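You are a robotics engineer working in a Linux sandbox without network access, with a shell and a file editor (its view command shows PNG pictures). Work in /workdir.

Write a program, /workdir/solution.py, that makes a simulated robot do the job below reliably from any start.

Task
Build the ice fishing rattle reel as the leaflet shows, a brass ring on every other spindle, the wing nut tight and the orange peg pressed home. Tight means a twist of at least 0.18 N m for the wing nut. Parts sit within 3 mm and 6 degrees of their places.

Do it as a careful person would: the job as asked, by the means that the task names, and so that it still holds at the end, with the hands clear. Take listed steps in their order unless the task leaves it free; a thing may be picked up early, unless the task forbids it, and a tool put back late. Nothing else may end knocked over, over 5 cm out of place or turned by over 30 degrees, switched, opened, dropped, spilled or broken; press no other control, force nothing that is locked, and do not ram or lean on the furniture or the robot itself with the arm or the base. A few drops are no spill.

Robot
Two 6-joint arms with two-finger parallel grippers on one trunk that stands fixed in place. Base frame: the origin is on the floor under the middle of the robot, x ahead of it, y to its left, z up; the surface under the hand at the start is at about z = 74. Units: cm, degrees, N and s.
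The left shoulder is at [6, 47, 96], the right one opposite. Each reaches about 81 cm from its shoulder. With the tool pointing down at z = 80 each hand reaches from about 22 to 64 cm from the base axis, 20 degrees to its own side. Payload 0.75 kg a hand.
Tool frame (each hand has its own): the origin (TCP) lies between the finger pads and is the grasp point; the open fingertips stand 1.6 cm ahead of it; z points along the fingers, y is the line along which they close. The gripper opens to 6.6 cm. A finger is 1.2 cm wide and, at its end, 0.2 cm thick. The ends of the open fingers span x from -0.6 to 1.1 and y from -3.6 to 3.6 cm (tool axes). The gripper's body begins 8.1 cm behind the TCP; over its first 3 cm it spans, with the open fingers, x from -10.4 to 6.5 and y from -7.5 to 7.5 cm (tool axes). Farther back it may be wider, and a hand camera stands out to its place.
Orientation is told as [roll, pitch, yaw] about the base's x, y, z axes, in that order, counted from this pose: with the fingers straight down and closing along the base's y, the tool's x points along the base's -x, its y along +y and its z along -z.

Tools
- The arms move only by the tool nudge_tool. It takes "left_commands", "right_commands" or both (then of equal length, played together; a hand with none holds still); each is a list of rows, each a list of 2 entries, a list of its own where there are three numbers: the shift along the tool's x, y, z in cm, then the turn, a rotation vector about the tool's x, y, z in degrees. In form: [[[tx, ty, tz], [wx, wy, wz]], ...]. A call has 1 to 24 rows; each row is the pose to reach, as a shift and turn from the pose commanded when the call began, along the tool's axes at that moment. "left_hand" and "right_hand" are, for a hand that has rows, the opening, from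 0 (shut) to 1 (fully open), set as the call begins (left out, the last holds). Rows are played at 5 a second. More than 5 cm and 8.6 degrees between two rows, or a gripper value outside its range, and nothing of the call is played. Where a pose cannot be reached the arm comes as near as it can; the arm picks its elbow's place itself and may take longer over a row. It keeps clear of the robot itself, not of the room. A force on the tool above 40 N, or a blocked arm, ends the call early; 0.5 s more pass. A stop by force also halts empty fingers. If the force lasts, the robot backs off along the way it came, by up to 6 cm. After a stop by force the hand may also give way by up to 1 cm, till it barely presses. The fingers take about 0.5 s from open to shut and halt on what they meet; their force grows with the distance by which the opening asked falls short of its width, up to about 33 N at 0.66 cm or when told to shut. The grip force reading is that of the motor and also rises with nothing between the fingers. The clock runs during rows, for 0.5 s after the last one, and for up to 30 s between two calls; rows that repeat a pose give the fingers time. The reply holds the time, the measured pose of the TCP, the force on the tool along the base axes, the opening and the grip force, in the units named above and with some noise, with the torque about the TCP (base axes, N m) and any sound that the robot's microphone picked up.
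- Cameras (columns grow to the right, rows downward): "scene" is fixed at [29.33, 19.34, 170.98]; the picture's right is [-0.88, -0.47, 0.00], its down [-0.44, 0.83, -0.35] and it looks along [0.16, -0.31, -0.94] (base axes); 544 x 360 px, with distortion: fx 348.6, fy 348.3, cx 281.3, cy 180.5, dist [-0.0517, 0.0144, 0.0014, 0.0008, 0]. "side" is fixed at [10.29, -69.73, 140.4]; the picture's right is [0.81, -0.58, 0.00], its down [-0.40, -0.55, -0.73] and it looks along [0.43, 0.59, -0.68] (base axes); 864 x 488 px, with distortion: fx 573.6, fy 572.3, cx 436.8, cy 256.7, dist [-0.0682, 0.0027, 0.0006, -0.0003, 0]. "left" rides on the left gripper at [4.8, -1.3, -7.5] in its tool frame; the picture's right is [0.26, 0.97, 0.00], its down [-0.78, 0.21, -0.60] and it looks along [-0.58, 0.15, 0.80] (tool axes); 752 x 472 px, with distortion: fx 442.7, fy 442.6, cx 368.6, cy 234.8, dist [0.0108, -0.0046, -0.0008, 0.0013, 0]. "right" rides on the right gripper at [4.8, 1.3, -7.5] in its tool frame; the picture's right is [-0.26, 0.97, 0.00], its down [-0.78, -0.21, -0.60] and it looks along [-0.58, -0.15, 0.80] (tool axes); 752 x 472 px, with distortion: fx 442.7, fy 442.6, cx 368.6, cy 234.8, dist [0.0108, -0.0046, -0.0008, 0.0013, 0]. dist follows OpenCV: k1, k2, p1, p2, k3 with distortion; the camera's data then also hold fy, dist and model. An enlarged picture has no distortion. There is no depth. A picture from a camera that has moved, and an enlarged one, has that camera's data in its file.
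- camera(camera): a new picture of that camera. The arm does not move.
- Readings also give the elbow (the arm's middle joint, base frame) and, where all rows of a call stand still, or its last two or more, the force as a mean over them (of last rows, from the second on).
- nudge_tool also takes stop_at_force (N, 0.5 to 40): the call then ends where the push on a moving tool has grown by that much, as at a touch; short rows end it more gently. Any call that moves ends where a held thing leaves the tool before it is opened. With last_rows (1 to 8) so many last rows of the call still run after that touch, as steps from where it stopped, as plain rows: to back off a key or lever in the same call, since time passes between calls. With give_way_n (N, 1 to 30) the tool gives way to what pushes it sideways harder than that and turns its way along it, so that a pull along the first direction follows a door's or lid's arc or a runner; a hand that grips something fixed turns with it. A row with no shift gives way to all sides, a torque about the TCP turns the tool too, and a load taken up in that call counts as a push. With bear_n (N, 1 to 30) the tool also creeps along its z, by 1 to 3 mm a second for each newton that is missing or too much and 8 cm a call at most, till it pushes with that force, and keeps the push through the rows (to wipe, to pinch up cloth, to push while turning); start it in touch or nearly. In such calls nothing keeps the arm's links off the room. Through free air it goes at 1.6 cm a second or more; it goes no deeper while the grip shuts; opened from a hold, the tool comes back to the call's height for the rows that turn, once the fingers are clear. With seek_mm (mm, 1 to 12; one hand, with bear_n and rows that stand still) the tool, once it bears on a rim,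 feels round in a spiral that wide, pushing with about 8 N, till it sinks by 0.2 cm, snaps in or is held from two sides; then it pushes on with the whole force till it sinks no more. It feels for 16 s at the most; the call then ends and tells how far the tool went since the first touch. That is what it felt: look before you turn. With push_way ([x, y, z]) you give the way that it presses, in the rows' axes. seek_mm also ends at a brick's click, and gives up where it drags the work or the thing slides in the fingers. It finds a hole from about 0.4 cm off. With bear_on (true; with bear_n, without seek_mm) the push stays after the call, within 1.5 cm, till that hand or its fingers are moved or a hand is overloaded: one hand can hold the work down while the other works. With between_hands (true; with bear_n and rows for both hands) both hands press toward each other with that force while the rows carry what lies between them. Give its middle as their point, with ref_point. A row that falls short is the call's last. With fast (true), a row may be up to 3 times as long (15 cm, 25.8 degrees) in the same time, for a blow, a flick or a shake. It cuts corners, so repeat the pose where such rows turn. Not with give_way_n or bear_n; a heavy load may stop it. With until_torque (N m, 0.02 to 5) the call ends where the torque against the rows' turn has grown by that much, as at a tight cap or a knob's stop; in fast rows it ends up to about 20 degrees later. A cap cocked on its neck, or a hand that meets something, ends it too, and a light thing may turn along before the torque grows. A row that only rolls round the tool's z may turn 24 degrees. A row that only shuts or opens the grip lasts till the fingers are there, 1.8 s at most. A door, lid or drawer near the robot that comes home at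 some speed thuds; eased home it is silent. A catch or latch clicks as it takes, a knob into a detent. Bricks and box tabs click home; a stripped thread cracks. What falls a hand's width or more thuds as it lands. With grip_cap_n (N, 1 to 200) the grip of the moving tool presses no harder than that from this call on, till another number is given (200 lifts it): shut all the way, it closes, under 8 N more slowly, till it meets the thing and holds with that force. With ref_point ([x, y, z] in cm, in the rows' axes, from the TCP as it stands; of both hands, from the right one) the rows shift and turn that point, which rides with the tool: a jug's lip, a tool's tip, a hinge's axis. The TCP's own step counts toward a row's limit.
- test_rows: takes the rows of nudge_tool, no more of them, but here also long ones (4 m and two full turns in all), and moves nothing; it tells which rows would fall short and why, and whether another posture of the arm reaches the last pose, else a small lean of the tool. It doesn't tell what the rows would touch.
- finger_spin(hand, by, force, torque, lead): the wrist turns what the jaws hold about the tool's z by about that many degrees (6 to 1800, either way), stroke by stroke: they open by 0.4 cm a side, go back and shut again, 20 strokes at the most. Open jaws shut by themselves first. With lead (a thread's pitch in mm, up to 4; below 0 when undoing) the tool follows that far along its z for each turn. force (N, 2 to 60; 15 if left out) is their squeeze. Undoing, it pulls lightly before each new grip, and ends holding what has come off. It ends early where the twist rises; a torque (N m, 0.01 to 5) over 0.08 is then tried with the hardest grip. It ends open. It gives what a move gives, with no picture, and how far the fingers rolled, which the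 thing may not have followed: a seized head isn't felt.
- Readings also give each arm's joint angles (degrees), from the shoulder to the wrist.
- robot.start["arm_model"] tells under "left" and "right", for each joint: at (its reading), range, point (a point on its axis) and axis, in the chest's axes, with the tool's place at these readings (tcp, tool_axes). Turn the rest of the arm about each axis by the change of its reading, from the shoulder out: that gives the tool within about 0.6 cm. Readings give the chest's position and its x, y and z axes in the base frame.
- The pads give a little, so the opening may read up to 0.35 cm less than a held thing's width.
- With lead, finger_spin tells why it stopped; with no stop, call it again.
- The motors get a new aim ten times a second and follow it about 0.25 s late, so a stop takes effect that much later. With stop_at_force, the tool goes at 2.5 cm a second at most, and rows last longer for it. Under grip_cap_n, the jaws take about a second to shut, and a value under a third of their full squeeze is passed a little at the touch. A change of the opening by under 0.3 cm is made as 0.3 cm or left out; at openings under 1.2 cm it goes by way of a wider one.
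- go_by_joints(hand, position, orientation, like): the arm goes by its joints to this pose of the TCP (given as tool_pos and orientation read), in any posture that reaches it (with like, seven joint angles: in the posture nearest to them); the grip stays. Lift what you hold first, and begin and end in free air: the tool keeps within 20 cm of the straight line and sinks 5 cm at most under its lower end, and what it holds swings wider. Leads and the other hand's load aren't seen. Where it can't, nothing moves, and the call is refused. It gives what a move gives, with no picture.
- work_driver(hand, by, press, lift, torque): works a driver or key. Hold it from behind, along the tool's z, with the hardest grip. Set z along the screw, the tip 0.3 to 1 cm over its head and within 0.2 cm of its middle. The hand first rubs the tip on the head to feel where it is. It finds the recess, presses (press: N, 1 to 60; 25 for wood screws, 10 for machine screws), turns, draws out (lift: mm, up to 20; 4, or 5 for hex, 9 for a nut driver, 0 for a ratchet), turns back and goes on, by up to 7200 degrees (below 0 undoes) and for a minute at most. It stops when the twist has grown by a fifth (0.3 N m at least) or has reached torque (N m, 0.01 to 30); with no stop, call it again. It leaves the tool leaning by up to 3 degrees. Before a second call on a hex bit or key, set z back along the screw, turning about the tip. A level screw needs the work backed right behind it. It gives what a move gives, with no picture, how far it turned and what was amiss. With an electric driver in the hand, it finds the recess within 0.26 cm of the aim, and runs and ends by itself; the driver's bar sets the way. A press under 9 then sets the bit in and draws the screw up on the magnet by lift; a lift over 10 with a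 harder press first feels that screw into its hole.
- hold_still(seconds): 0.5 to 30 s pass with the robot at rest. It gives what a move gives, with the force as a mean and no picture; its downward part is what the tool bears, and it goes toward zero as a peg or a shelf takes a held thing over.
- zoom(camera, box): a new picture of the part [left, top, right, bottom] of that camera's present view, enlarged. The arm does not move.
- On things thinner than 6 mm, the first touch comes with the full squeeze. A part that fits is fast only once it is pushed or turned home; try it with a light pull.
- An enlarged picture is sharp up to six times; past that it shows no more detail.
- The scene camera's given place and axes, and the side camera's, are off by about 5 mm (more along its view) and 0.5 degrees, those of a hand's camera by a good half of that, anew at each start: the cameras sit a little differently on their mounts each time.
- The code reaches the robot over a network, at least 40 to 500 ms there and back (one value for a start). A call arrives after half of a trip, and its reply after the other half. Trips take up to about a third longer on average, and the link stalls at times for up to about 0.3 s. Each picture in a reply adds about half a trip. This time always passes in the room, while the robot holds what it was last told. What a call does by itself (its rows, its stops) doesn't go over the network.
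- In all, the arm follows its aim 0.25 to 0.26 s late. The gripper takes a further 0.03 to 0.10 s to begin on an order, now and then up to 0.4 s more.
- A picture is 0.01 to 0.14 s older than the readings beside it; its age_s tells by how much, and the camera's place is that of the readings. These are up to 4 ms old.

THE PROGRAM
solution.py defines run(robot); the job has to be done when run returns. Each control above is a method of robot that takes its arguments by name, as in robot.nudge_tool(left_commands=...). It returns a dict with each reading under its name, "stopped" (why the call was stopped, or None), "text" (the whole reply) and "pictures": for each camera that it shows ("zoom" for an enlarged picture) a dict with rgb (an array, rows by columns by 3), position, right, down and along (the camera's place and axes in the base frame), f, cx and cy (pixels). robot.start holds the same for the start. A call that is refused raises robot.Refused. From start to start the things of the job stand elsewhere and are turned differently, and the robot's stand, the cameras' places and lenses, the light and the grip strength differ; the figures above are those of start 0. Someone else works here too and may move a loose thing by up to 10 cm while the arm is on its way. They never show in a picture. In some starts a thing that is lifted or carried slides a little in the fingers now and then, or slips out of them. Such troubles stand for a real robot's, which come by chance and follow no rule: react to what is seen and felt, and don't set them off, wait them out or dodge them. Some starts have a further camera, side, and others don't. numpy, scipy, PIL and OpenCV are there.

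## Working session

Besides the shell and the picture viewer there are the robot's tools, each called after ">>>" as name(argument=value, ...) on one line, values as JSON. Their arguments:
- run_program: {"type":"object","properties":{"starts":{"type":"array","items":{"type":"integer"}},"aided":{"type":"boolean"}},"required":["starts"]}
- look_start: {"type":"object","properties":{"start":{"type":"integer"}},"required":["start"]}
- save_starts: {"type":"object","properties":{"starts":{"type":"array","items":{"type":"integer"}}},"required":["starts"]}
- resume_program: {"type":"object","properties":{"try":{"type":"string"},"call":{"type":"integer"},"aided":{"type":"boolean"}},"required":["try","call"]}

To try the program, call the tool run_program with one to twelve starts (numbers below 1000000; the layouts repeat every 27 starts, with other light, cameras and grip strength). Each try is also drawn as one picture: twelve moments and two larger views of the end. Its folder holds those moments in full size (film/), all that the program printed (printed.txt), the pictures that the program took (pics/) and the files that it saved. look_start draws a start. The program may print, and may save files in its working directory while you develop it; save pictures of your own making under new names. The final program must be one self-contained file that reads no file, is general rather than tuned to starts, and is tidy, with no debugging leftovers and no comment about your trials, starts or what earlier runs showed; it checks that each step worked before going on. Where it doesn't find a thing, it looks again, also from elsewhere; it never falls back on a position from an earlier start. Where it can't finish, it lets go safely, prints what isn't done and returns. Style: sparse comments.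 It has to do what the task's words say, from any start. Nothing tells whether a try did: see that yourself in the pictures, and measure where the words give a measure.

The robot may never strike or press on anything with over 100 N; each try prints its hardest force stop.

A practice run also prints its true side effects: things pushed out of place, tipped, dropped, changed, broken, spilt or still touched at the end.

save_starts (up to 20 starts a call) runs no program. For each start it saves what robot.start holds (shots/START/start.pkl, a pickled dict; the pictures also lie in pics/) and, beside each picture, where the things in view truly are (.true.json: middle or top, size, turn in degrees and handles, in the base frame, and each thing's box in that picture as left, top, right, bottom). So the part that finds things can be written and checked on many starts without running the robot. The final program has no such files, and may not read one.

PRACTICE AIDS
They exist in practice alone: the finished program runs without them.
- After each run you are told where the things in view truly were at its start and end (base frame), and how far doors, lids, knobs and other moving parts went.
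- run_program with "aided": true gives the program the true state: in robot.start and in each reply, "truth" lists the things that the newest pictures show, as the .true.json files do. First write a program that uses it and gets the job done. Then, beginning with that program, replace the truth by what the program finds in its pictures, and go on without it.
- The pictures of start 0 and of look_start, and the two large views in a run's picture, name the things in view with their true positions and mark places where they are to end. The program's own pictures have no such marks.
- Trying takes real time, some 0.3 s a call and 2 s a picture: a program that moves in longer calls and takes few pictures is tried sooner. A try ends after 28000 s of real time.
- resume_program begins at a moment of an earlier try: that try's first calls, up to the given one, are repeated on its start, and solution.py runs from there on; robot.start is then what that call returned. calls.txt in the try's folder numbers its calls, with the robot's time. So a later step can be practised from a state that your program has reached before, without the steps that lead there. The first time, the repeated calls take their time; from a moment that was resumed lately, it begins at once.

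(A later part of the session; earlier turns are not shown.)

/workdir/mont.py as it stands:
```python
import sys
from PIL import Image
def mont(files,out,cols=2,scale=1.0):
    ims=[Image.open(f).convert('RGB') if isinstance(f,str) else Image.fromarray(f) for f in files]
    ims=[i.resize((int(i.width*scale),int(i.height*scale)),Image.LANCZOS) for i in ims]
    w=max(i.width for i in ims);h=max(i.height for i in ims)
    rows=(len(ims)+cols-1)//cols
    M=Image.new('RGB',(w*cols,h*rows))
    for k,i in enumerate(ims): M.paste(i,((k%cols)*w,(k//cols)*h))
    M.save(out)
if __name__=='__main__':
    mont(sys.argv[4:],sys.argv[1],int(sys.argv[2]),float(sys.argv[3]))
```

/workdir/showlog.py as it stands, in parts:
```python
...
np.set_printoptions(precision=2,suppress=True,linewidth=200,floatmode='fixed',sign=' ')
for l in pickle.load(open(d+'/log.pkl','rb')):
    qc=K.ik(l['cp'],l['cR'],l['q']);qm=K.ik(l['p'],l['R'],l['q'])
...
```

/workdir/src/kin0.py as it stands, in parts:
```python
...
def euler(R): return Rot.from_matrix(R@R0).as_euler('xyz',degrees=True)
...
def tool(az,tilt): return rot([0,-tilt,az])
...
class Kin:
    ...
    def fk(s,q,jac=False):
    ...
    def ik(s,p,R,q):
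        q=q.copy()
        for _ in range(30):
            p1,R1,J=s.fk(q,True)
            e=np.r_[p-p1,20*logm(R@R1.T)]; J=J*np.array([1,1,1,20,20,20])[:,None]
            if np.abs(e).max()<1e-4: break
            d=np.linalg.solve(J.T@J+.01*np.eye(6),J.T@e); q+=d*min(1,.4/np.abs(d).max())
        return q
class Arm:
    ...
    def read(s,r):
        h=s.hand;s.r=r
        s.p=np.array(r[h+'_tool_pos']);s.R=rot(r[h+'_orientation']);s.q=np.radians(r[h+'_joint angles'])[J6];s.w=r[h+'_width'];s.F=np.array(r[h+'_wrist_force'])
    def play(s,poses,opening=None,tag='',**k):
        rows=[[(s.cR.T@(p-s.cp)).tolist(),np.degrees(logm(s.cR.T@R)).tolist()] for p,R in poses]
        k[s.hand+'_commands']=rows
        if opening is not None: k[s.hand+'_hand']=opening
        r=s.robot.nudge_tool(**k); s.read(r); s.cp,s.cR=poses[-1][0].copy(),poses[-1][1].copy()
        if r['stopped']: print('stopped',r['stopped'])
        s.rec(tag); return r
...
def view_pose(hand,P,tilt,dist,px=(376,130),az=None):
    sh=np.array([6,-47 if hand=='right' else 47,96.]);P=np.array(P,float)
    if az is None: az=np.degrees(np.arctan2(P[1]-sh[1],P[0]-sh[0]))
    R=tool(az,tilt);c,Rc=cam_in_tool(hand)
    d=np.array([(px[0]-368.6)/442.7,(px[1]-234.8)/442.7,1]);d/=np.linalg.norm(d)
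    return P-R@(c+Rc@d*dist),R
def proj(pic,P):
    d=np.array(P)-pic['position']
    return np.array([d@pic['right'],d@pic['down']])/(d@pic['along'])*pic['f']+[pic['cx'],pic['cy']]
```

View /workdir/v/a.png

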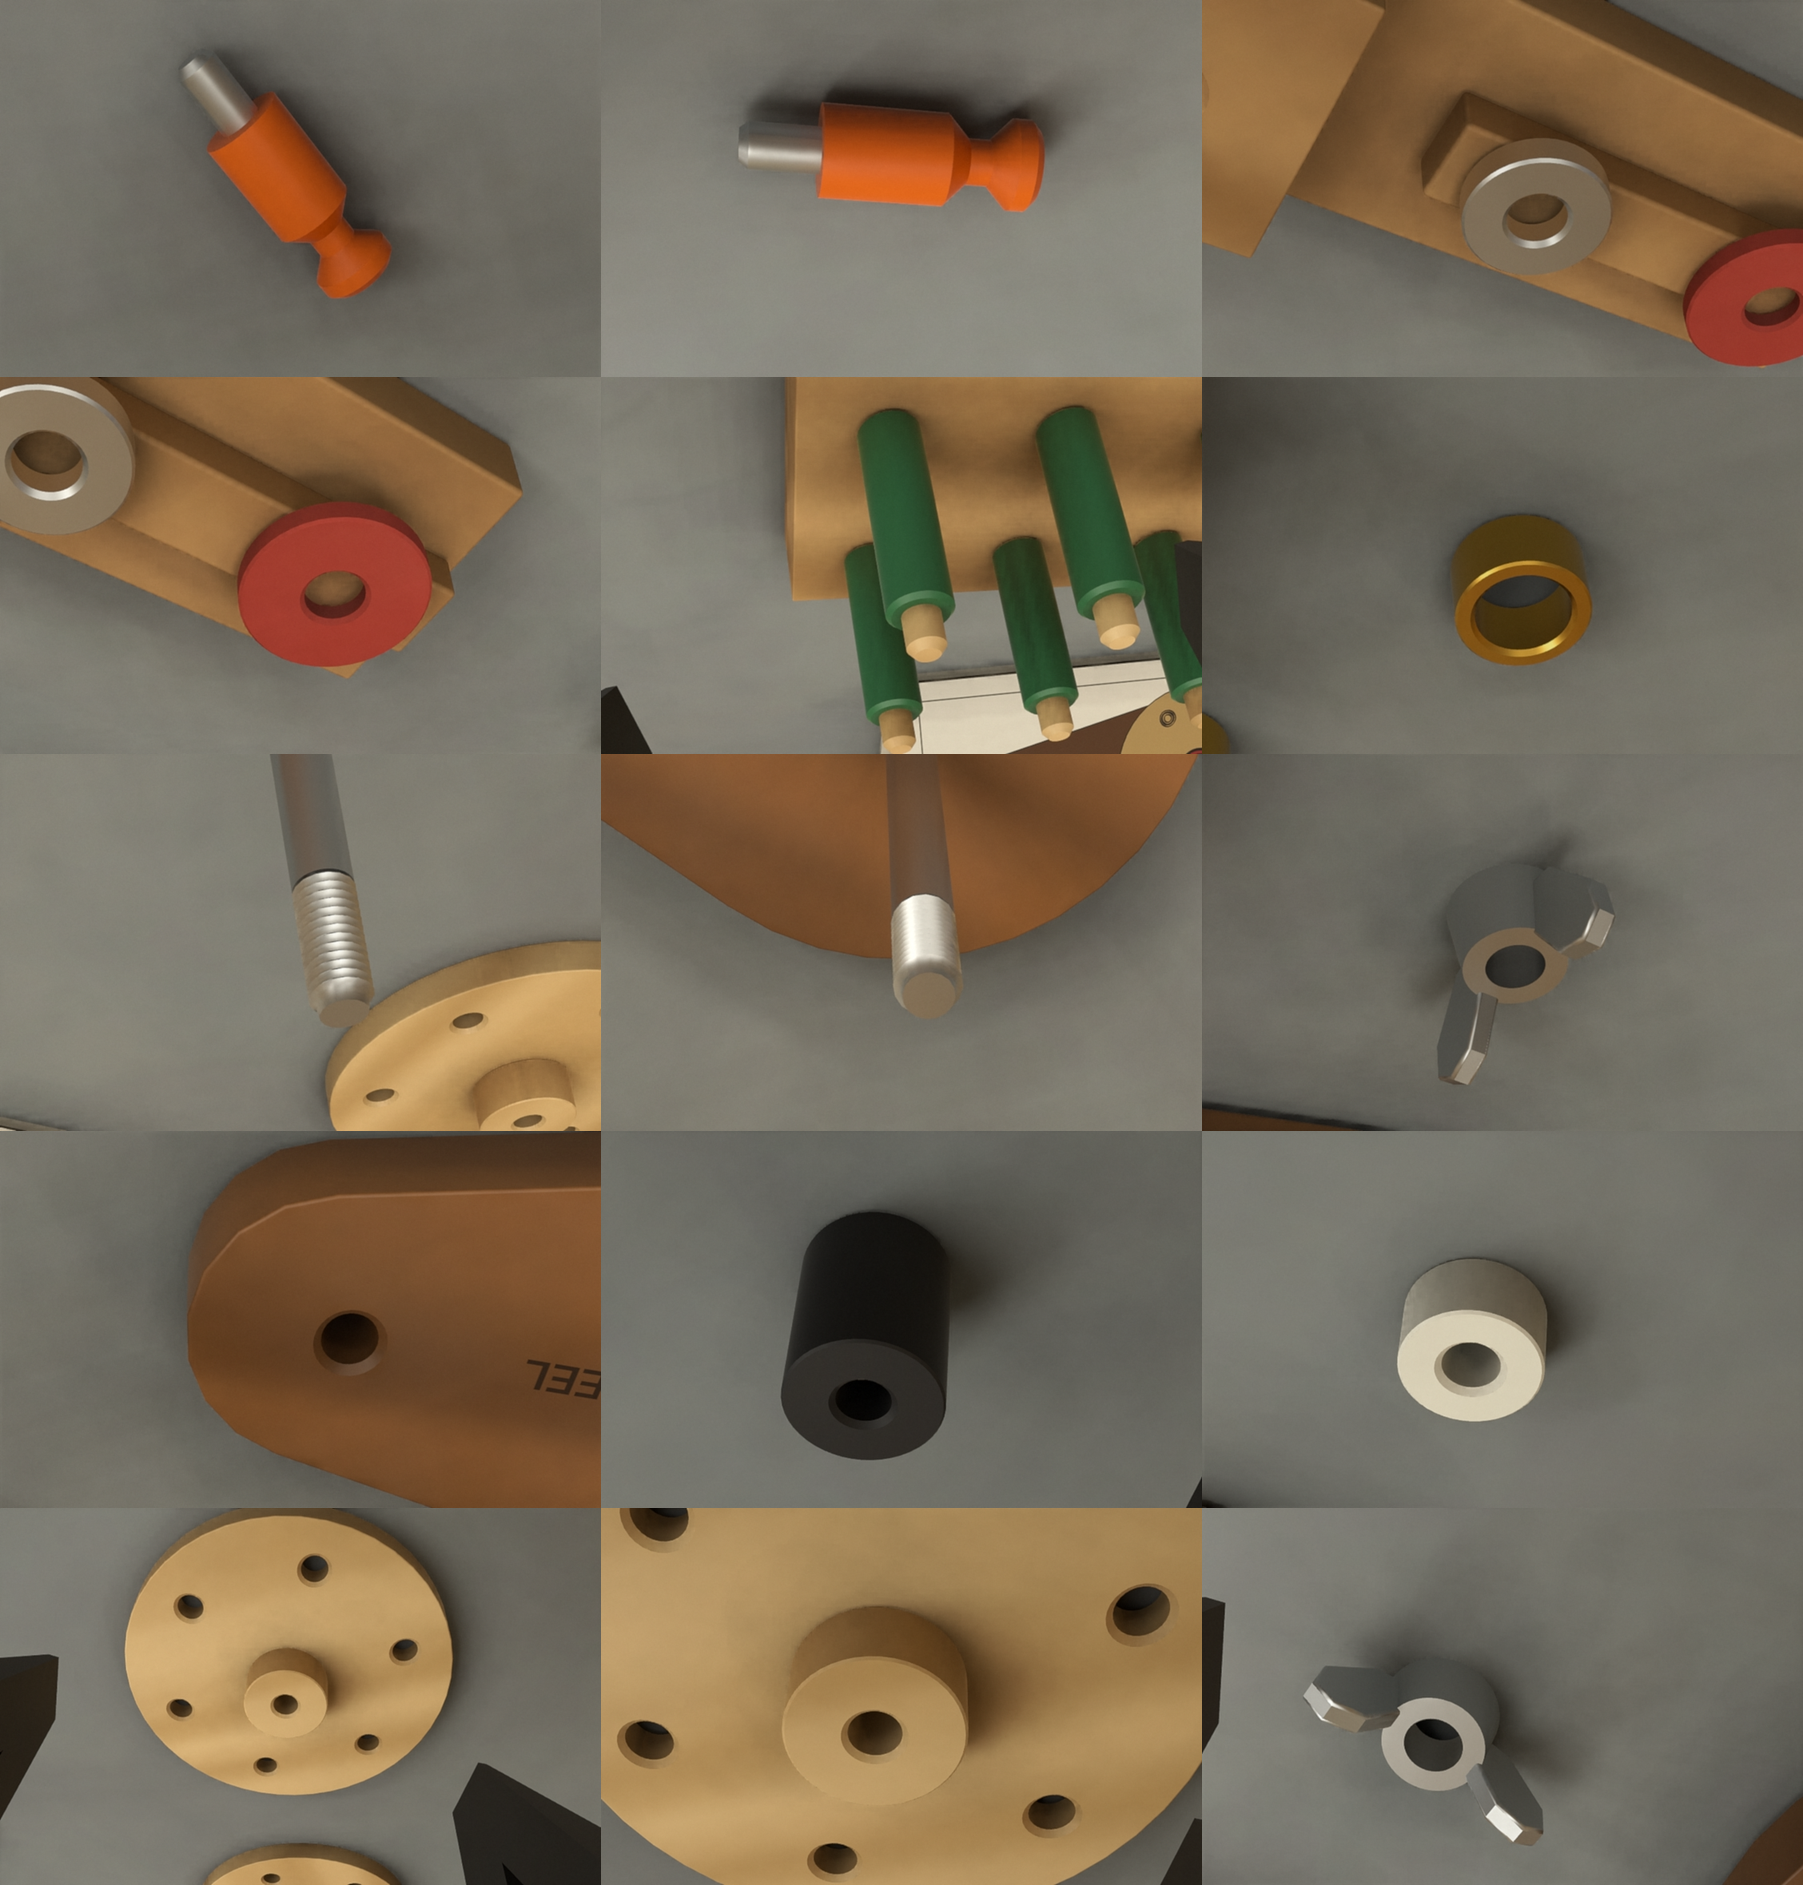

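```bash
cd /workdir; cat > src/vis0.py <<'E'
import numpy as np, cv2
from scipy.spatial.transform import Rotation as Rot
def expm(v): return Rot.from_rotvec(v).as_matrix()
def logm(R): return Rot.from_matrix(R).as_rotvec()
def pose(p=(0,0,0),R=None):
    T=np.eye(4);T[:3,3]=p
    if R is not None: T[:3,:3]=R
    return T
def inv(T): return pose(-T[:3,:3].T@T[:3,3],T[:3,:3].T)
def apply(T,P): return np.asarray(P)@T[:3,:3].T+T[:3,3]
class Pic:
    def __init__(s,d):
        s.rgb=np.ascontiguousarray(d['rgb']);s.h,s.w=s.rgb.shape[:2]
        s.f=np.array([d['f'],d.get('fy',d['f'])]);s.c=np.array([d['cx'],d['cy']]);s.k=d.get('dist')
        s.T=pose(d['position'],Rot.from_matrix(np.array([d['right'],d['down'],d['along']]).T).as_matrix())
        s.img=cv2.GaussianBlur(np.sqrt(s.rgb.astype('f4')+8)*20,(0,0),.7)
    def px(s,P):
        u=P[...,:2]/np.maximum(P[...,2:],.1)
        if s.k is not None:
            k=s.k;x,y=u[...,0],u[...,1];r=np.minimum(x*x+y*y,2);g=1+r*(k[0]+r*(k[1]+r*k[4]))
            u=np.stack([x*g+2*k[2]*x*y+k[3]*(r+2*x*x),y*g+k[2]*(r+2*y*y)+2*k[3]*x*y],-1)
        return u*s.f+s.c
    def at(s,img,uv):
        uv=uv.astype('f4'); return cv2.remap(img,uv[...,0],uv[...,1],cv2.INTER_LINEAR,borderMode=cv2.BORDER_REPLICATE)
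class Lathe:
    def __init__(s,outer,inner=None,holes=None):
        s.o=np.array(outer,float);s.i=None if inner is None else np.array(inner,float);s.holes=holes
    def inside(s,P,e=.012):
        z=P[...,2];r=np.hypot(P[...,0],P[...,1])
        m=(z>s.o[0,1]+e)&(z<s.o[-1,1]-e)&(r<np.minimum(np.interp(z+e,s.o[:,1],s.o[:,0]),np.interp(z-e,s.o[:,1],s.o[:,0]))-e)
        if s.i is not None: m&=r>np.interp(z,s.i[:,1],s.i[:,0])+e
        if s.holes:
            rad,prof=s.holes;prof=np.array(prof);a=(np.arctan2(P[...,1],P[...,0])+np.pi/6)%(np.pi/3)-np.pi/6
            m&=np.hypot(r*np.cos(a)-rad,r*np.sin(a))>np.interp(z,prof[:,1],prof[:,0])+e
        return m
    def edges(s,eye,n=64):
        P=[];D=[];I=[]
        C=[(0,0,r,z) for r,z in s.o if r>0]+([] if s.i is None else [(0,0,r,z) for r,z in s.i])
        if s.holes: C+=[(s.holes[0]*np.cos(a),s.holes[0]*np.sin(a),r,z) for a in np.arange(6)*np.pi/3 for r,z in s.holes[1]]
        for k,(x,y,r,z) in enumerate(C):
            m=n*3 if r>3 else n if r>.58 else n//2
            a=np.arange(m)*2*np.pi/m
            P.append(np.c_[x+r*np.cos(a),y+r*np.sin(a),a*0+z]);D.append(np.c_[-np.sin(a),np.cos(a),a*0]);I+=[k]*m
        er=np.hypot(eye[0],eye[1]);ea=np.arctan2(eye[1],eye[0])
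        for k,((r0,z0),(r1,z1)) in enumerate(zip(s.o[:-1],s.o[1:])):
            if z1-z0<.19: continue
            c=np.clip((r0+(r1-r0)*(eye[2]-z0)/(z1-z0))/er,-1,1)
            t=np.linspace(.12,.88,14)[:,None]
            for a in (ea+np.arccos(c),ea-np.arccos(c)):
                p0=np.array([r0*np.cos(a),r0*np.sin(a),z0]);p1=np.array([r1*np.cos(a),r1*np.sin(a),z1])
                P.append(p0+t*(p1-p0));D.append(t*0+(p1-p0)/np.linalg.norm(p1-p0));I+=[100+k]*14
        return np.vstack(P),np.vstack(D),np.array(I)
STEPS=np.geomspace(.04,14,45)
def visible(m,P,eye):
    d=eye-P;d/=np.linalg.norm(d,axis=1)[:,None]
    return ~m.inside(P[:,None]+d[:,None]*STEPS[:,None]).any(1)
def outline(pic,m,T):
    eye=inv(T)[:3,3];P,D,I=m.edges(eye)
    uv=pic.px(apply(T,P));t=pic.px(apply(T,P+D*.01))-uv;t/=np.linalg.norm(t,axis=1)[:,None]+1e-9
    ok=visible(m,P,eye)&(uv>3).all(1)&(uv<[pic.w-4,pic.h-4]).all(1)
    return uv,np.c_[-t[:,1],t[:,0]],ok,I
def peaks(pic,uv,nr,L):
    s=np.arange(-L-2,L+3)
    tg=np.c_[nr[:,1],-nr[:,0]]
    prof=sum(pic.at(pic.img,uv[:,None]+nr[:,None]*s[:,None]+tg[:,None]*k) for k in(-1.5,0,1.5))/3
    g=np.linalg.norm(prof[:,2:]-prof[:,:-2],axis=2)/2/1.73
    a,b,c=g[:,:-2],g[:,1:-1],g[:,2:]
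    top=(b>a)&(b>=c)
    return s[2:-2]+np.where(top,.5*(a-c)/np.minimum(a-2*b+c,-1e-6),0),b*top
def coarse(pic,m,T,R=140,sc=3):
    uv,nr,ok,_=outline(pic,m,T);uv,nr=uv[ok][::2]/sc,nr[ok][::2]
    im=cv2.GaussianBlur(cv2.resize(pic.img,None,fx=1/sc,fy=1/sc,interpolation=cv2.INTER_AREA),(0,0),1)
    gx=cv2.Sobel(im,-1,1,0)/8;gy=cv2.Sobel(im,-1,0,1)/8;r=R//sc
    G=[np.pad(np.sqrt(np.minimum(np.linalg.norm(gx*np.cos(a)+gy*np.sin(a),axis=2),15)),r+1) for a in np.arange(8)*np.pi/8]
    S=0
    for (u,v),n in zip(np.round(uv).astype(int),nr):
        S=S+G[int(np.round(np.arctan2(n[1],n[0])/np.pi*8))%8][v+1:v+2*r+2,u+1:u+2*r+2]
    v,u=np.unravel_index(S.argmax(),S.shape)
    p=T[:3,3];d=p/p[2]+np.r_[(u-r)*sc/pic.f[0],(v-r)*sc/pic.f[1],0]
    w=np.cross(p/np.linalg.norm(p),d/np.linalg.norm(d))
    return pose(R=expm(w))@T
def fit(views,x,sig,gates=(16,10,6,4,2.5,1.5,1.2,1,1)):
    x=np.array(x,float);x0=x.copy();sig=np.array(sig,float)
    for gate in gates:
        V=views(x);O=[outline(*v) for v in V];J=[[] for _ in V]
        for i in range(len(x)):
            y=x.copy();y[i]+=1e-4
            for k,(pic,m,T) in enumerate(views(y)):
                uv,nr,ok,_=O[k];P=m.edges(inv(T)[:3,3])[0][ok]
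                J[k].append(((pic.px(apply(T,P))-uv[ok])*nr[ok]).sum(1)/1e-4)
        J=np.vstack([np.array(j).T for j in J]);L=int(gate*2+2)
        pk=[peaks(v[0],o[0][o[2]],o[1][o[2]],L) for v,o in zip(V,O)]
        off=np.vstack([p[0] for p in pk]);st=np.vstack([p[1] for p in pk]);st=np.sqrt(np.minimum(np.maximum(st-.5,0),12))
        dx=np.zeros(len(x))
        for _ in range(5):
            r=off-(J@dx)[:,None];w=st*np.exp(-.5*(r/gate)**2);j=w.argmax(1);ii=np.arange(len(j));w=w[ii,j]/gate**2*.1;e=off[ii,j]
            H=J.T@(J*w[:,None])+np.diag(sig**-2.)
            dx=np.linalg.solve(H,J.T@(w*e)-(x-x0)/sig**2)
        x+=dx
    return x,np.sqrt(np.diag(np.linalg.inv(H))),w.sum()/len(w)*10*gate**2
def draw(pic,m,T,im=None):
    im=pic.rgb.copy() if im is None else im;uv,nr,ok,_=outline(pic,m,T)
    for u,v in np.round(uv[ok]).astype(int): im[v:v+2,u:u+2]=(0,255,255)
    return im
def bump(T,x): return T@pose(x[:3],expm(x[3:6]))
E
cat > m1.py <<'E'
import sys,pickle;sys.path.insert(0,'src')
from vis0 import *
from mont import mont
np.set_printoptions(precision=3,suppress=True,linewidth=200)
o=pickle.load(open('runs/007_start0/shots.pkl','rb'))
def tube(R,r,h,co,ci): return Lathe([(R-co,0),(R,co),(R,h-co),(R-co,h)],[(r+ci,0),(r,ci),(r,h-ci),(r+ci,h)])
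def disc(t,H,Rh,r,ci,rad,rh,ch,co): return Lathe([(6,0),(6,t),(Rh,t+.001),(Rh,H-co),(Rh-co,H)],[(r+ci,0),(r,ci),(r,H-ci),(r+ci,H)],(rad,[(rh+ch,0),(rh,ch),(rh,t-ch),(rh+ch,t)]))
def spin(L,c,rt,lt,ct): return Lathe([(.7-c,0),(.7,c),(.7,L-c),(.7-c,L),(rt,L+.001),(rt,L+lt-ct),(rt-ct,L+lt)])
jobs=[([2],(36.2,-19.3,76),0,lambda d:tube(1.1,*d),[.44,.5,.04,.08]),
([3],(36.2,-14.8,76),0,lambda d:tube(1.4,*d),[.44,.4,.03,.08]),
([5],(59.5,-18.3,74),0,lambda d:tube(1.15,*d),[.85,1.2,.05,.08]),
([10],(33.1,9.2,74),0,lambda d:tube(1.3,*d),[.44,3.15,.05,.1]),
([11],(42.9,7.4,74),0,lambda d:tube(1.1,*d),[.44,1.2,.05,.1]),
([12,13],(46.1,21.3,74),-91,lambda d:disc(*d),[1,2.4,1.4,.44,.1,4.3,.45,.12,.05]),
([4],(55.1,-34.4,76.2),0,lambda d:spin(*d),[4.55,.1,.4,.95,.15]),
]
ims=[]
for idx,P,yaw,mk,d0 in jobs:
    pics=[Pic(o[i]['zoom']) for i in idx];W=pose(P,expm([0,0,np.radians(yaw)]))
    T0=[coarse(p,mk(d0),inv(p.T)@W) for p in pics];n=len(pics)
    x,_,_=fit(lambda x:[(p,mk(d0),bump(T,x[6*k:])) for k,(p,T) in enumerate(zip(pics,T0))],np.zeros(6*n),[1,1,1,.05,.05,.05]*n)
    T0=[bump(T,x[6*k:]) for k,T in enumerate(T0)]
    x,sd,q=fit(lambda x:[(p,mk(x[6*n:]),bump(T,x[6*k:])) for k,(p,T) in enumerate(zip(pics,T0))],np.r_[np.zeros(6*n),d0],[1,1,1,.05,.05,.05]*n+[.05]*len(d0),gates=(4,3,2,2,1.5,1,1,1))
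    print(o[idx[0]]['name'],x[6*n:],round(q,2))
    for k,(p,T) in enumerate(zip(pics,T0)):
        T=bump(T,x[6*k:]);C=W@inv(T);print('   cam err',C[:3,3]-p.T[:3,3],np.degrees(logm(C[:3,:3]@p.T[:3,:3].T)))
        im=draw(p,mk(x[6*n:]),T);u,v=p.px(apply(T,[0,0,1])).astype(int);u=np.clip(u,230,p.w-230);ims.append(im[:,u-230:u+230])
mont(ims,'v/a.png',4)
E
python3 m1.py
```

```text
collar [0.444 0.514 0.043 0.074] 2.39
   cam err [-0.049 -0.24   0.264] [-0.944  0.924 -0.751]
washer [ 0.444  0.324 -0.     0.028] 2.64
   cam err [-0.105 -0.285  0.201] [-1.003  0.752 -0.806]
ring [0.818 1.224 0.042 0.083] 2.44
   cam err [-0.101 -0.136  0.432] [-0.633  1.281 -0.286]
sleeve [0.44  3.107 0.    0.052] 2.82
   cam err [-0.005 -0.092  0.156] [2.201 0.051 1.005]
spacer [0.44  1.199 0.04  0.102] 2.89
   cam err [ 0.015 -0.289 -0.055] [ 2.021 -0.014  0.868]
disc [ 0.973  2.326  1.502  0.439  0.038  4.416  0.439  0.122 -0.001] 2.6
   cam err [0.295 0.386 0.098] [ 1.927  0.461 -1.83 ]
   cam err [0.263 0.307 0.111] [ 1.939  0.516 -1.933]
spindle [4.627 0.102 0.408 0.894 0.153] 2.41
   cam err [-0.152  0.015  0.007] [-0.723  0.566 -0.402]
```

View /workdir/v/a.png

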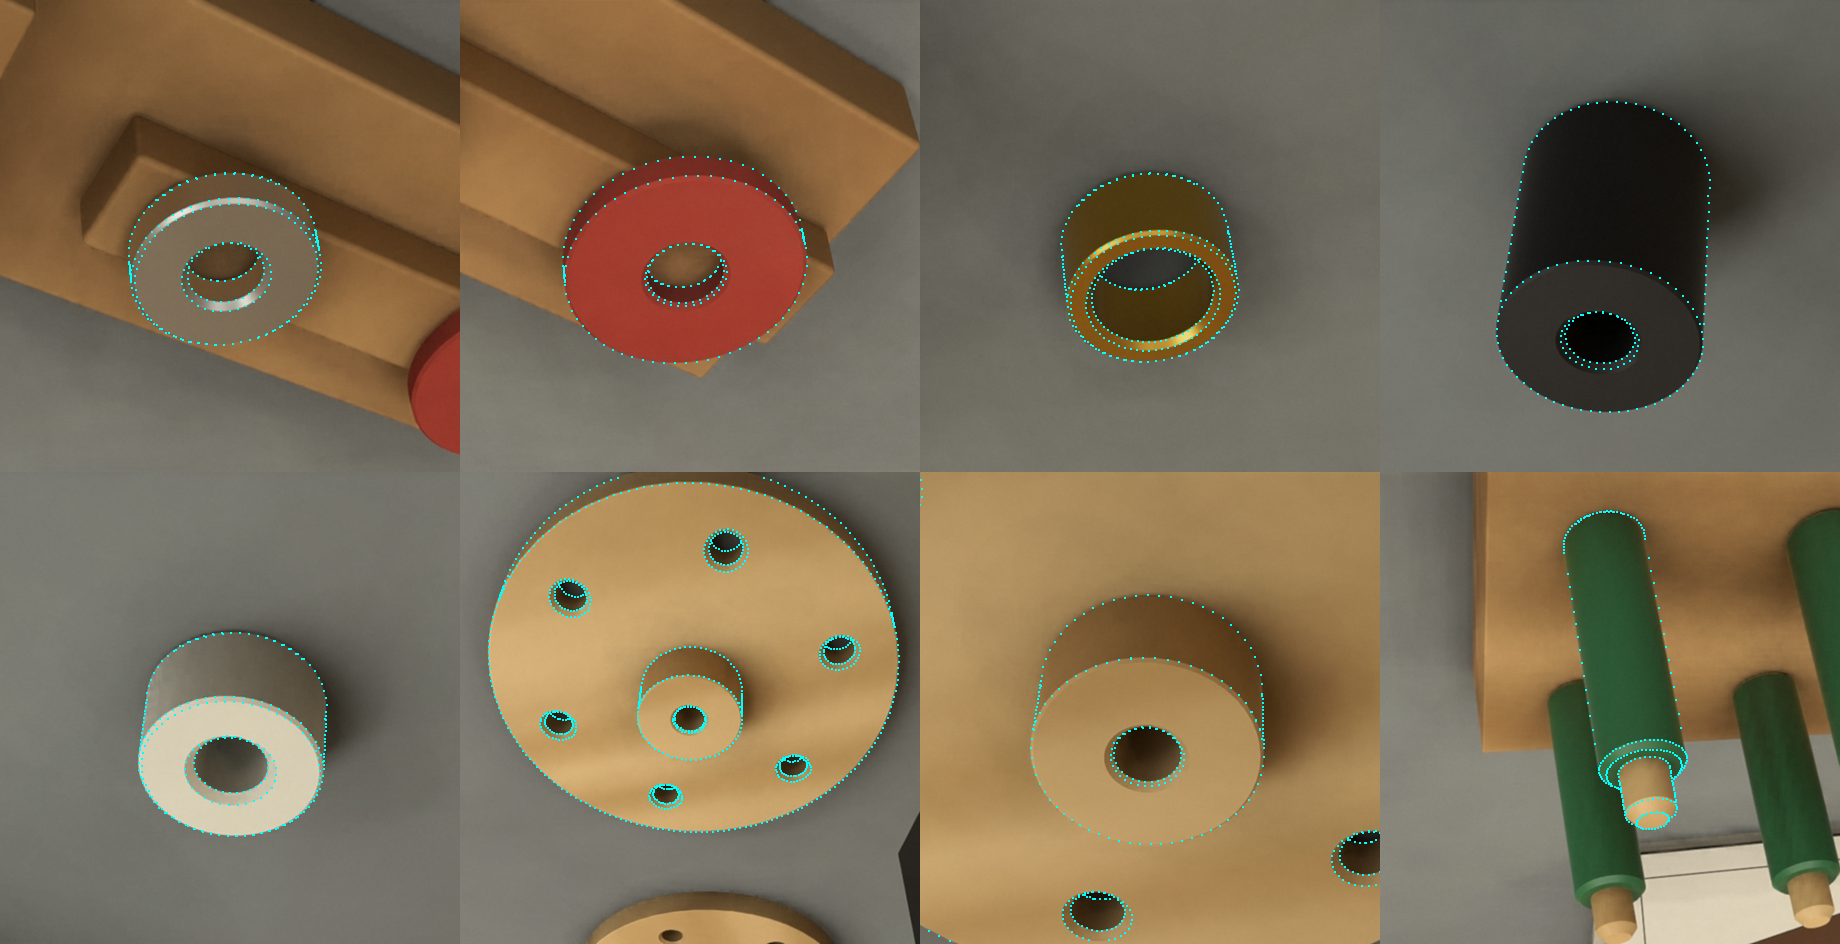

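```bash
cd /workdir; cat >> src/kin0.py <<'E'
class Arm2(Arm):
    def __init__(s,robot,hand):
        super().__init__(robot,hand)
        d=np.radians([.3,.9,.8,.35,.4,.4]); s.lead=np.array([-d,d])
    def qm(s): return s.kin.ik(s.p,s.R,s.q)
    def jump(s,p,R):
        s.read(s.robot.go_by_joints(hand=s.hand,position=list(map(float,p)),orientation=euler(R).tolist()));s.cp,s.cR=np.array(p,float),R
    def glide(s,p,R,step=2.5,tag='glide',dwell=2):
        q0=q=s.qm();p=np.array(p,float);v=logm(s.R.T@R)
        n=int(max(1,np.ceil(np.linalg.norm(p-s.p)/step),np.ceil(np.degrees(np.linalg.norm(v))/6)))
        Q=[];mid=s.lead.mean(0)
        for i in range(1,n+1):
            q1=s.kin.ik(s.p+(p-s.p)*i/n,s.R@expm(v*i/n),q);d=q1-q;q=q1
            go=np.abs(d)*n>np.radians([.03,.03,.04,.15,.15,.2])
            Q.append(q+np.where(go,np.where(d>0,s.lead[1],s.lead[0]),mid))
        last=Q[-1];L=[s.kin.fk(x) for x in Q+[last]*dwell+[q+mid]]
        for i in range(0,len(L),24): s.play(L[i:i+24],tag=tag)
        e=s.qm();s.log[-1].update(goal=p,gR=R,q0=q0,qg=q,qe=e,last=last,lead=s.lead.copy(),n=n)
        for j in np.flatnonzero(go):
            k=int(d[j]>0);err=q[j]-e[j]
            s.lead[k,j]+=np.clip(.6*err,-.005,.005)
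E
cat > exp.py <<'E'
def run(robot):
    A={h:Arm2(robot,h) for h in('left','right')};rng=np.random.default_rng(1)
    out=[];a=A['left'];b=A['right']
    b.jump([35,-40,102],tool(0,0))
    a.jump([35,25,100],tool(-30,10))
    def snap(P,tag):
        pic=robot.zoom(camera='left',box=[141,0,611,295])['pictures']['zoom']
        out.append(dict(P=P,zoom=pic,p=a.p,R=a.R,q=a.q,tag=tag))
    D1,D2=[46.1,21.3,75.],[61.9,16.7,75.]
    for P,tilt,dist,az in [(D1,0,22,-33),(D1,20,24,-33),(D1,35,28,-33),(D1,10,24,0),(D1,10,24,-70),(D1,25,26,-80),(D1,25,26,10),(D1,-10,22,-33),(D1,0,30,-33),
          (D2,10,24,-28),(D2,25,25,-28),(D2,0,24,-60),(D2,20,25,-70),(D2,15,24,-20)]:
        p,R=view_pose('left',P,tilt,dist,az=az,px=(376,140))
        a.glide(p,R);a.glide(p,R);snap(P,'far')
    p,R=view_pose('left',D2,15,23,az=-28,px=(376,140))
    a.glide(p,R);a.glide(p,R);snap(D2,'c')
    for d in [(0,.3,0),(0,.6,0),(0,.3,0),(0,0,0),(0,-.3,0),(0,-.6,0),(0,-.3,0),(0,0,0),(.5,0,0),(0,0,0),(0,0,.8),(0,0,0),(0,0,-.8),(0,0,0)]:
        a.glide(p+R@np.array(d),R);a.glide(p+R@np.array(d),R);snap(D2,'small')
    for d in [(2,0,0),(-2,0,0),(0,0,3),(0,0,-3),(0,2,0),(0,-2,0)]:
        a.glide(p,R@expm(np.radians(d)));a.glide(p,R@expm(np.radians(d)));snap(D2,'rot')
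    for i in range(30):
        a.glide(p+rng.normal(size=3)*(.15 if i%3 else 1),R,tag='rnd')
    pickle.dump(out,open('shots.pkl','wb'));pickle.dump(a.log,open('log.pkl','wb'))
    a.jump([30,40,102],tool(0,0))
    C=robot.start['pictures']['scene'];G=[]
    p=np.array([45,-22,105.]);x=C['position']-p;x/=np.linalg.norm(x);z=np.cross(x,[.35,-1,0]);z/=np.linalg.norm(z)
    z=z if z[0]>0 else -z
    R=np.c_[-x,np.cross(z,-x),z]
    for roll,op in((0,.33),(0,1),(90,.33),(-90,.33)):
        try: b.jump(p,R@expm([0,0,np.radians(roll)]))
        except robot.Refused as e: print(e);continue
        b.play([(b.cp,b.cR)]*3,opening=op)
        u,v=proj(C,b.p-b.R[:,2]*8)
        G.append(dict(p=b.p,R=b.R,w=b.w,zoom=robot.zoom(camera='scene',box=[int(u-105),int(v-70),int(u+105),int(v+70)])['pictures']['zoom']))
    pickle.dump(G,open('grip.pkl','wb'))
E
cat src/kin0.py exp.py > solution.py
```

```text
(no output)
```

>>> run_program(starts=[0])

```text
start 0: the program ran to its end; ended at 186 s after 150 calls; force stops 0; side effects: none; picture: runs/008_start0/film.png
truly, at the start (base frame, cm): reel arm middle [47.4, -9.6, 80.5], turned -82.0 degrees; nylon spacer middle [42.9, 7.4, 74.6], turned 10.0 degrees; reel disc middle [46.1, 21.3, 75.2], turned -91.0 degrees; reel disc middle [61.9, 16.7, 75.2], turned 3.0 degrees; hub sleeve middle [33.1, 9.2, 75.6], turned -179.0 degrees; cage spindle middle [55.8, -26.4, 78.5], turned -95.0 degrees; cage spindle middle [60.2, -26.8, 78.5], turned -95.0 degrees; cage spindle middle [55.5, -30.4, 78.5], turned -95.0 degrees; cage spindle middle [59.8, -30.8, 78.5], turned -95.0 degrees; cage spindle middle [55.1, -34.4, 78.5], turned -95.0 degrees; cage spindle middle [59.5, -34.8, 78.5], turned -95.0 degrees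; rattle ring middle [59.5, -18.3, 74.6], turned 106.0 degrees; rattle ring middle [65.8, -13.3, 74.6], turned -169.0 degrees; rattle ring middle [64.9, -23.7, 74.6], turned 8.0 degrees; drag washer middle [36.2, -14.8, 76.2], turned -91.0 degrees; steel collar middle [36.2, -19.3, 76.2], turned -91.0 degrees
truly, at the end (base frame, cm): reel arm middle [47.4, -9.6, 80.5], turned -82.0 degrees; nylon spacer middle [42.9, 7.4, 74.6], turned 10.0 degrees; reel disc middle [46.1, 21.3, 75.2], turned -91.0 degrees; reel disc middle [61.9, 16.7, 75.2], turned 3.0 degrees; hub sleeve middle [33.1, 9.2, 75.6], turned -179.0 degrees; cage spindle middle [55.8, -26.4, 78.5], turned -95.0 degrees; cage spindle middle [60.2, -26.8, 78.5], turned -95.0 degrees; cage spindle middle [55.5, -30.4, 78.5], turned -95.0 degrees; cage spindle middle [59.8, -30.8, 78.5], turned -95.0 degrees; cage spindle middle [55.1, -34.4, 78.5], turned -95.0 degrees; cage spindle middle [59.5, -34.8, 78.5], turned -95.0 degrees; rattle ring middle [59.5, -18.3, 74.6], turned 106.0 degrees; rattle ring middle [65.8, -13.3, 74.6], turned -169.0 degrees; rattle ring middle [64.9, -23.7, 74.6], turned 8.0 degrees; drag washer middle [36.2, -14.8, 76.2], turned -91.0 degrees; steel collar middle [36.2, -19.3, 76.2], turned -91.0 degrees
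```

```bash
cd /workdir; cat > m2.py <<'E'
import sys,pickle,glob;sys.path.insert(0,'src')
from vis0 import *
from mont import mont
np.set_printoptions(precision=2,suppress=True,linewidth=200,floatmode='fixed',sign=' ')
d=sorted(glob.glob('runs/*'))[-1]
L=pickle.load(open(d+'/log.pkl','rb'))
L=[l for l in L if 'goal' in l]
E=np.array([10*(l['p']-l['goal']) for l in L]);n=len(L)-30
print('first glide',np.linalg.norm(E[0:n:2],axis=1).round(1).tolist());print('second',np.linalg.norm(E[1:n:2],axis=1).round(1).tolist());print('rnd',np.linalg.norm(E[n:],axis=1).round(1).tolist())
print(np.degrees(L[-1]['lead']))
DISC=Lathe([(6,0),(6,1),(1.5,1.001),(1.5,2.35),(1.45,2.4)],[(.54,0),(.44,.1),(.44,2.3),(.54,2.4)],(4.4,[(.56,0),(.44,.12),(.44,.88),(.56,1)]))
o=pickle.load(open(d+'/shots.pkl','rb'));res=[]
for s in o:
    p=Pic(s['zoom']);W=pose(np.r_[s['P'][:2],74],expm([0,0,np.radians(-91 if s['P'][0]<50 else 3)]))
    T=coarse(p,DISC,inv(p.T)@W,60)
    x,sd,q=fit(lambda x:[(p,DISC,bump(T,x))],np.zeros(6),[1,1,1,.05,.05,.05]);T=bump(T,x)
    res.append((s,T,p.T,q))
    C=W@inv(T);tcp=(C@inv(p.T)@pose(s['p'],s['R']))[:3,3]
    print(s['tag'],'%.1f'%q,'tcp err mm',10*(tcp-s['p']),'rot',np.degrees(logm(C[:3,:3]@p.T[:3,:3].T)))
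pickle.dump([({k:v for k,v in s.items() if k!='zoom'},T,C,q) for s,T,C,q in res],open('v/calib.pkl','wb'))
G=pickle.load(open(d+'/grip.pkl','rb'));ims=[]
for g in G:
    p=Pic(g['zoom']);T=inv(p.T)@pose(g['p'],g['R']);k=int(np.abs(inv(T)[:2,3]).argmin())
    S=18;a,z=np.meshgrid(np.arange(-12,12,1/S),np.arange(-22,4,1/S));P=np.zeros(a.shape+(3,));P[...,k]=a;P[...,2]=z
    im=p.at(p.rgb,p.px(apply(T,P)));im=(255*(im/255.)**.55).astype('u1').copy()
    for i in range(0,26,2):
        for j in range(0,24,2): cv2.circle(im,(j*S,i*S),2 if (i==22 or j==12) else 1,(255,0,0),-1)
    cv2.putText(im,'xy'[k]+' %.1f'%g['w'],(5,20),0,.7,(255,255,0),2);ims.append(im)
mont(ims,'v/a.png',4)
E
python3 m2.py
```

```text
first glide [8.5, 7.6, 1.0, 3.9, 3.3, 6.4, 4.0, 2.8, 1.6, 4.9, 2.2, 13.0, 5.8, 2.4, 1.3, 0.4, 2.6, 1.4, 0.8, 0.6, 2.0, 0.9, 1.7, 1.1, 1.4, 1.1, 0.9, 0.4, 0.8, 0.9, 1.6, 1.0, 0.4, 0.9, 0.7]
second [5.4, 1.3, 5.2, 5.9, 4.6, 2.6, 2.7, 4.0, 0.8, 4.6, 1.5, 9.4, 1.6, 1.0, 1.3, 1.3, 1.1, 1.1, 0.6, 0.7, 0.7, 1.0, 2.0, 1.2, 0.7, 0.4, 1.0, 0.4, 0.8, 1.4, 1.5, 1.0, 0.6, 0.8, 2.1]
rnd [1.0, 1.2, 1.2, 0.8, 2.1, 1.2, 1.0, 1.8, 0.9, 1.7, 1.1, 1.7, 1.9, 2.3, 1.6, 2.9, 2.3, 1.0, 1.0, 1.6, 1.6, 0.5, 1.0, 1.4, 0.6, 1.1, 0.9, 0.5, 1.5, 1.5]
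[[-0.11 -2.63  0.29 -0.59 -1.37  0.33]
 [-0.08 -0.88  0.97 -0.21 -1.06  0.22]]
far 2.5 tcp err mm [ 1.92  4.19  1.17] rot [ 1.95  0.48 -1.81]
far 2.6 tcp err mm [ 1.83  3.34 -0.33] rot [ 1.95  0.49 -1.87]
far 2.7 tcp err mm [ 3.43  3.33 -0.99] rot [ 2.22  0.03 -1.61]
far 2.5 tcp err mm [ 1.61  4.66  1.20] rot [ 1.98  0.37 -1.62]
far 2.6 tcp err mm [ 1.99  2.52 -0.10] rot [ 1.74  0.53 -1.99]
far 2.7 tcp err mm [ 0.98 -0.26 -0.09] rot [ 1.11  0.62 -2.40]
far 2.5 tcp err mm [ 3.32  3.86  2.22] rot [ 1.98 -0.24 -1.22]
far 2.6 tcp err mm [ 1.88  5.29  1.79] rot [ 1.66  0.49 -1.70]
far 2.5 tcp err mm [ 2.38  4.65  1.21] rot [ 2.02  0.48 -1.57]
far 2.5 tcp err mm [ 1.14  3.65  0.26] rot [ 2.05  0.56 -1.36]
far 2.5 tcp err mm [ 1.09  2.28 -0.89] rot [ 2.08  0.57 -1.62]
far 2.6 tcp err mm [-0.40  3.84  0.46] rot [ 1.99  0.45 -0.88]
far 2.6 tcp err mm [ 1.05  1.26 -0.96] rot [ 1.75  0.54 -1.85]
far 2.5 tcp err mm [ 1.25  3.30 -0.02] rot [ 2.09  0.49 -1.38]
c 2.6 tcp err mm [ 1.03  2.93 -0.08] rot [ 2.08  0.52 -1.46]
small 2.6 tcp err mm [ 0.85  3.04 -0.24] rot [ 2.06  0.51 -1.44]
small 2.5 tcp err mm [ 1.15  2.92 -0.42] rot [ 2.03  0.51 -1.45]
small 2.5 tcp err mm [ 1.07  3.03 -0.40] rot [ 2.04  0.54 -1.45]
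small 2.6 tcp err mm [ 1.07  3.03 -0.12] rot [ 2.08  0.52 -1.45]
small 2.6 tcp err mm [ 1.07  3.01 -0.16] rot [ 2.10  0.52 -1.45]
small 2.5 tcp err mm [ 1.03  3.22 -0.36] rot [ 2.08  0.49 -1.45]
small 2.5 tcp err mm [ 0.70  3.23 -0.51] rot [ 2.07  0.49 -1.44]
small 2.6 tcp err mm [ 0.94  2.90 -0.26] rot [ 2.08  0.52 -1.43]
small 2.6 tcp err mm [ 1.04  3.11 -0.18] rot [ 2.09  0.51 -1.47]
small 2.6 tcp err mm [ 1.01  2.96 -0.16] rot [ 2.06  0.53 -1.43]
small 2.5 tcp err mm [ 1.02  2.90 -0.24] rot [ 2.06  0.51 -1.47]
small 2.6 tcp err mm [ 1.11  2.97 -0.20] rot [ 2.09  0.51 -1.45]
small 2.6 tcp err mm [ 1.04  3.16 -0.01] rot [ 2.07  0.55 -1.43]
small 2.6 tcp err mm [ 1.02  3.52 -0.29] rot [ 2.06  0.52 -1.42]
rot 2.6 tcp err mm [ 0.67  2.97 -0.54] rot [ 2.04  0.54 -1.52]
rot 2.6 tcp err mm [ 1.39  3.14 -0.07] rot [ 2.12  0.51 -1.36]
rot 2.6 tcp err mm [ 0.98  3.12 -0.28] rot [ 2.06  0.49 -1.44]
rot 2.5 tcp err mm [ 1.11  3.04 -0.41] rot [ 2.06  0.55 -1.47]
rot 2.5 tcp err mm [ 1.25  3.24 -0.20] rot [ 2.05  0.53 -1.45]
rot 2.6 tcp err mm [ 1.13  2.91 -0.37] rot [ 2.07  0.53 -1.46]
```

View /workdir/v/a.png

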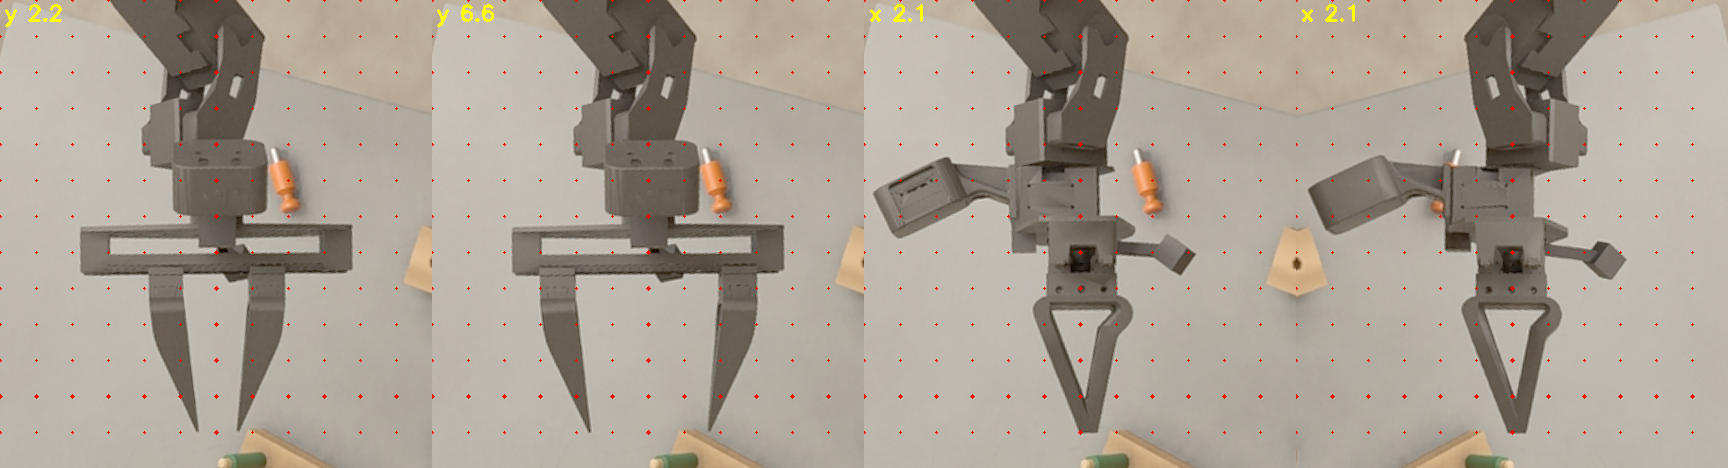

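```bash
cd /workdir; cat > m3.py <<'E'
import sys,pickle,glob;sys.path.insert(0,'src')
from kin0 import *
from vis0 import pose,inv,bump
from scipy.optimize import least_squares
np.set_printoptions(precision=2,suppress=True,linewidth=200,floatmode='fixed',sign=' ')
st=pickle.load(open('shots/0/start.pkl','rb'))
def table(f,hand):
    K=Kin(st['arm_model'][hand],np.array([0,0,96.]));D=[];Tq=[]
    L=pickle.load(open(f,'rb'))
    for l in L:
        qc=K.ik(l['cp'],l['cR'],l['q']);qm=K.ik(l['p'],l['R'],l['q']);J=K.fk(qm,True)[2]
        D.append(np.degrees(qc-qm));Tq.append(J.T@np.r_[l['F']/100,l['T']])
    return np.array(D),np.array(Tq),L,K
D,Tq,L,K=table('runs/006_start0/log.pkl','right')
for j in range(6):
    c=np.polyfit(np.radians(D[:,j]),Tq[:,j],1);print(j,c,np.std(Tq[:,j]-np.polyval(c,np.radians(D[:,j]))).round(3))
D,Tq,L,K=table('runs/008_start0/log.pkl','left')
for i in list(range(0,34,2)): print(i,D[i],Tq[i],L[i].get('n'),np.linalg.norm(L[i]['p']-20*L[i]['R'][:,2]-[6,47,96]).round(1))
C=pickle.load(open('v/calib.pkl','rb'))
def res(x,sag):
    r=[]
    for s,T,Cr,q in C:
        k=int(s['P'][0]>50);W=pose(np.r_[np.array(s['P'][:2])+x[12+3*k:14+3*k],74],expm([0,0,np.radians([-91,3][k])+x[14+3*k]]))
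        qm=K.ik(s['p'],s['R'],s['q']);Tr=pose(*K.fk(qm));X=inv(Tr)@Cr
        J=K.fk(qm,True)[2]
        M=bump(pose(*K.fk(qm+x[:6]+sag*np.r_[0,x[18:20]*J[2,1:3]/50,0,0,0]))@X,x[6:12]);E=inv(M)@W@inv(T)
        r+=[*((inv(M)@W)[:3,3]-T[:3,3])/.03,*logm(E[:3,:3])/np.radians(.07)]
    return np.r_[r,x/np.r_[[.03]*6,[.25]*3,[.005]*3,.03,.03,.01,.03,.03,.01,.02,.02]]
for sag in (0,1):
    o=least_squares(res,np.zeros(20),args=(sag,));x=o.x
    print(np.degrees(x[:6]),x[6:9],np.degrees(x[9:12]),np.degrees(x[18:]));r=o.fun[:-20].reshape(-1,6)[:15];print('rms mm',.3*r[:,:3].std(0),'deg',.07*r[:,3:].std(0))
E
python3 m3.py
```

```text
0 [-25.77  -0.04] 0.22
1 [-14.75  -0.03] 0.38
2 [-82.86   0.07] 0.466
3 [ 3.62 -0.02] 0.077
4 [ 1.80 -0.03] 0.4
5 [ 1.39  0.00] 0.018
0 [ 0.06 -0.83 -0.35 -0.26  0.09  0.08] [-0.43 -0.15 -0.11 -0.15 -0.06  0.02] 6 45.0
2 [ 0.12 -0.34 -1.04 -0.27  0.22  0.43] [ 0.21  0.19  0.23  0.02  0.11 -0.02] 4 32.5
4 [  0.50  -0.60   0.80 -27.60  -1.21  27.30] [-0.23  0.06 -0.62 -0.01 -0.16  0.02] 3 22.2
6 [ 0.18 -1.34  0.95 -0.66 -1.54  0.47] [-0.03 -0.10 -0.60 -0.00 -0.28  0.01] 7 42.3
8 [-0.10 -1.45  0.98 -0.16 -1.42  0.36] [-0.11 -0.30 -0.34  0.01 -0.05  0.00] 12 40.6
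10 [-0.09 -1.31  0.14  0.45 -1.06 -0.41] [-0.01  0.72  0.92 -0.17  0.25  0.02] 4 36.4
12 [-0.24 -0.90  0.40 -1.30 -1.04  0.96] [-0.00  0.05 -0.20  0.05 -0.09  0.06] 15 38.3
14 [-0.01 -1.62  0.87 -0.42 -1.20  0.42] [-0.19  0.22 -0.07 -0.06 -0.08  0.01] 10 50.9
16 [-0.18 -1.56  0.73 -0.04 -1.04 -0.13] [-0.08 -0.03 -0.24 -0.08 -0.20 -0.02] 4 44.7
18 [-0.06 -1.95  0.89 -0.46 -1.45  0.41] [ 0.69  0.02  0.33  0.21  0.29 -0.04] 8 54.4
20 [-0.30 -1.18  0.16 -0.10 -0.84 -0.31] [-0.34 -0.61 -0.99 -0.11 -0.44 -0.03] 3 44.7
22 [-0.31 -5.61  6.29 -0.07 -4.04  0.17] [ 0.24  0.34 -0.26  0.01 -0.71 -0.01] 7 60.5
24 [-0.17 -2.22  0.88  0.32 -1.37 -0.25] [ 0.10  0.27 -0.06  0.01 -0.18 -0.01] 4 51.8
26 [ 0.01 -1.87  0.68 -0.13 -1.00  0.21] [ 0.34 -0.05 -0.76  0.05 -0.50 -0.04] 9 51.7
28 [ 0.02 -1.84  0.70 -0.62 -1.50  0.69] [-0.48  0.54  0.59 -0.07  0.21  0.06] 2 51.7
30 [ 0.03 -1.90  0.85 -0.59 -1.34  0.50] [-0.26  0.26 -0.16 -0.06 -0.22  0.01] 1 51.8
32 [-0.26 -1.86  0.89 -0.27 -1.36  0.35] [ 0.10 -0.39 -0.82  0.06 -0.45  0.01] 1 51.8
[ 0.25  0.30 -0.60 -1.29  1.41 -0.58] [ 0.13  0.14  0.05] [ 0.33  0.19  0.16] [ 0.00  0.00]
rms mm [ 0.19  0.48  0.28] deg [ 0.06  0.06  0.06]
[ 0.26  0.79 -1.08 -1.30  1.47 -0.59] [ 0.14  0.16  0.02] [ 0.30  0.17  0.14] [ 0.33 -0.50]
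rms mm [ 0.23  0.37  0.28] deg [ 0.04  0.06  0.05]
```

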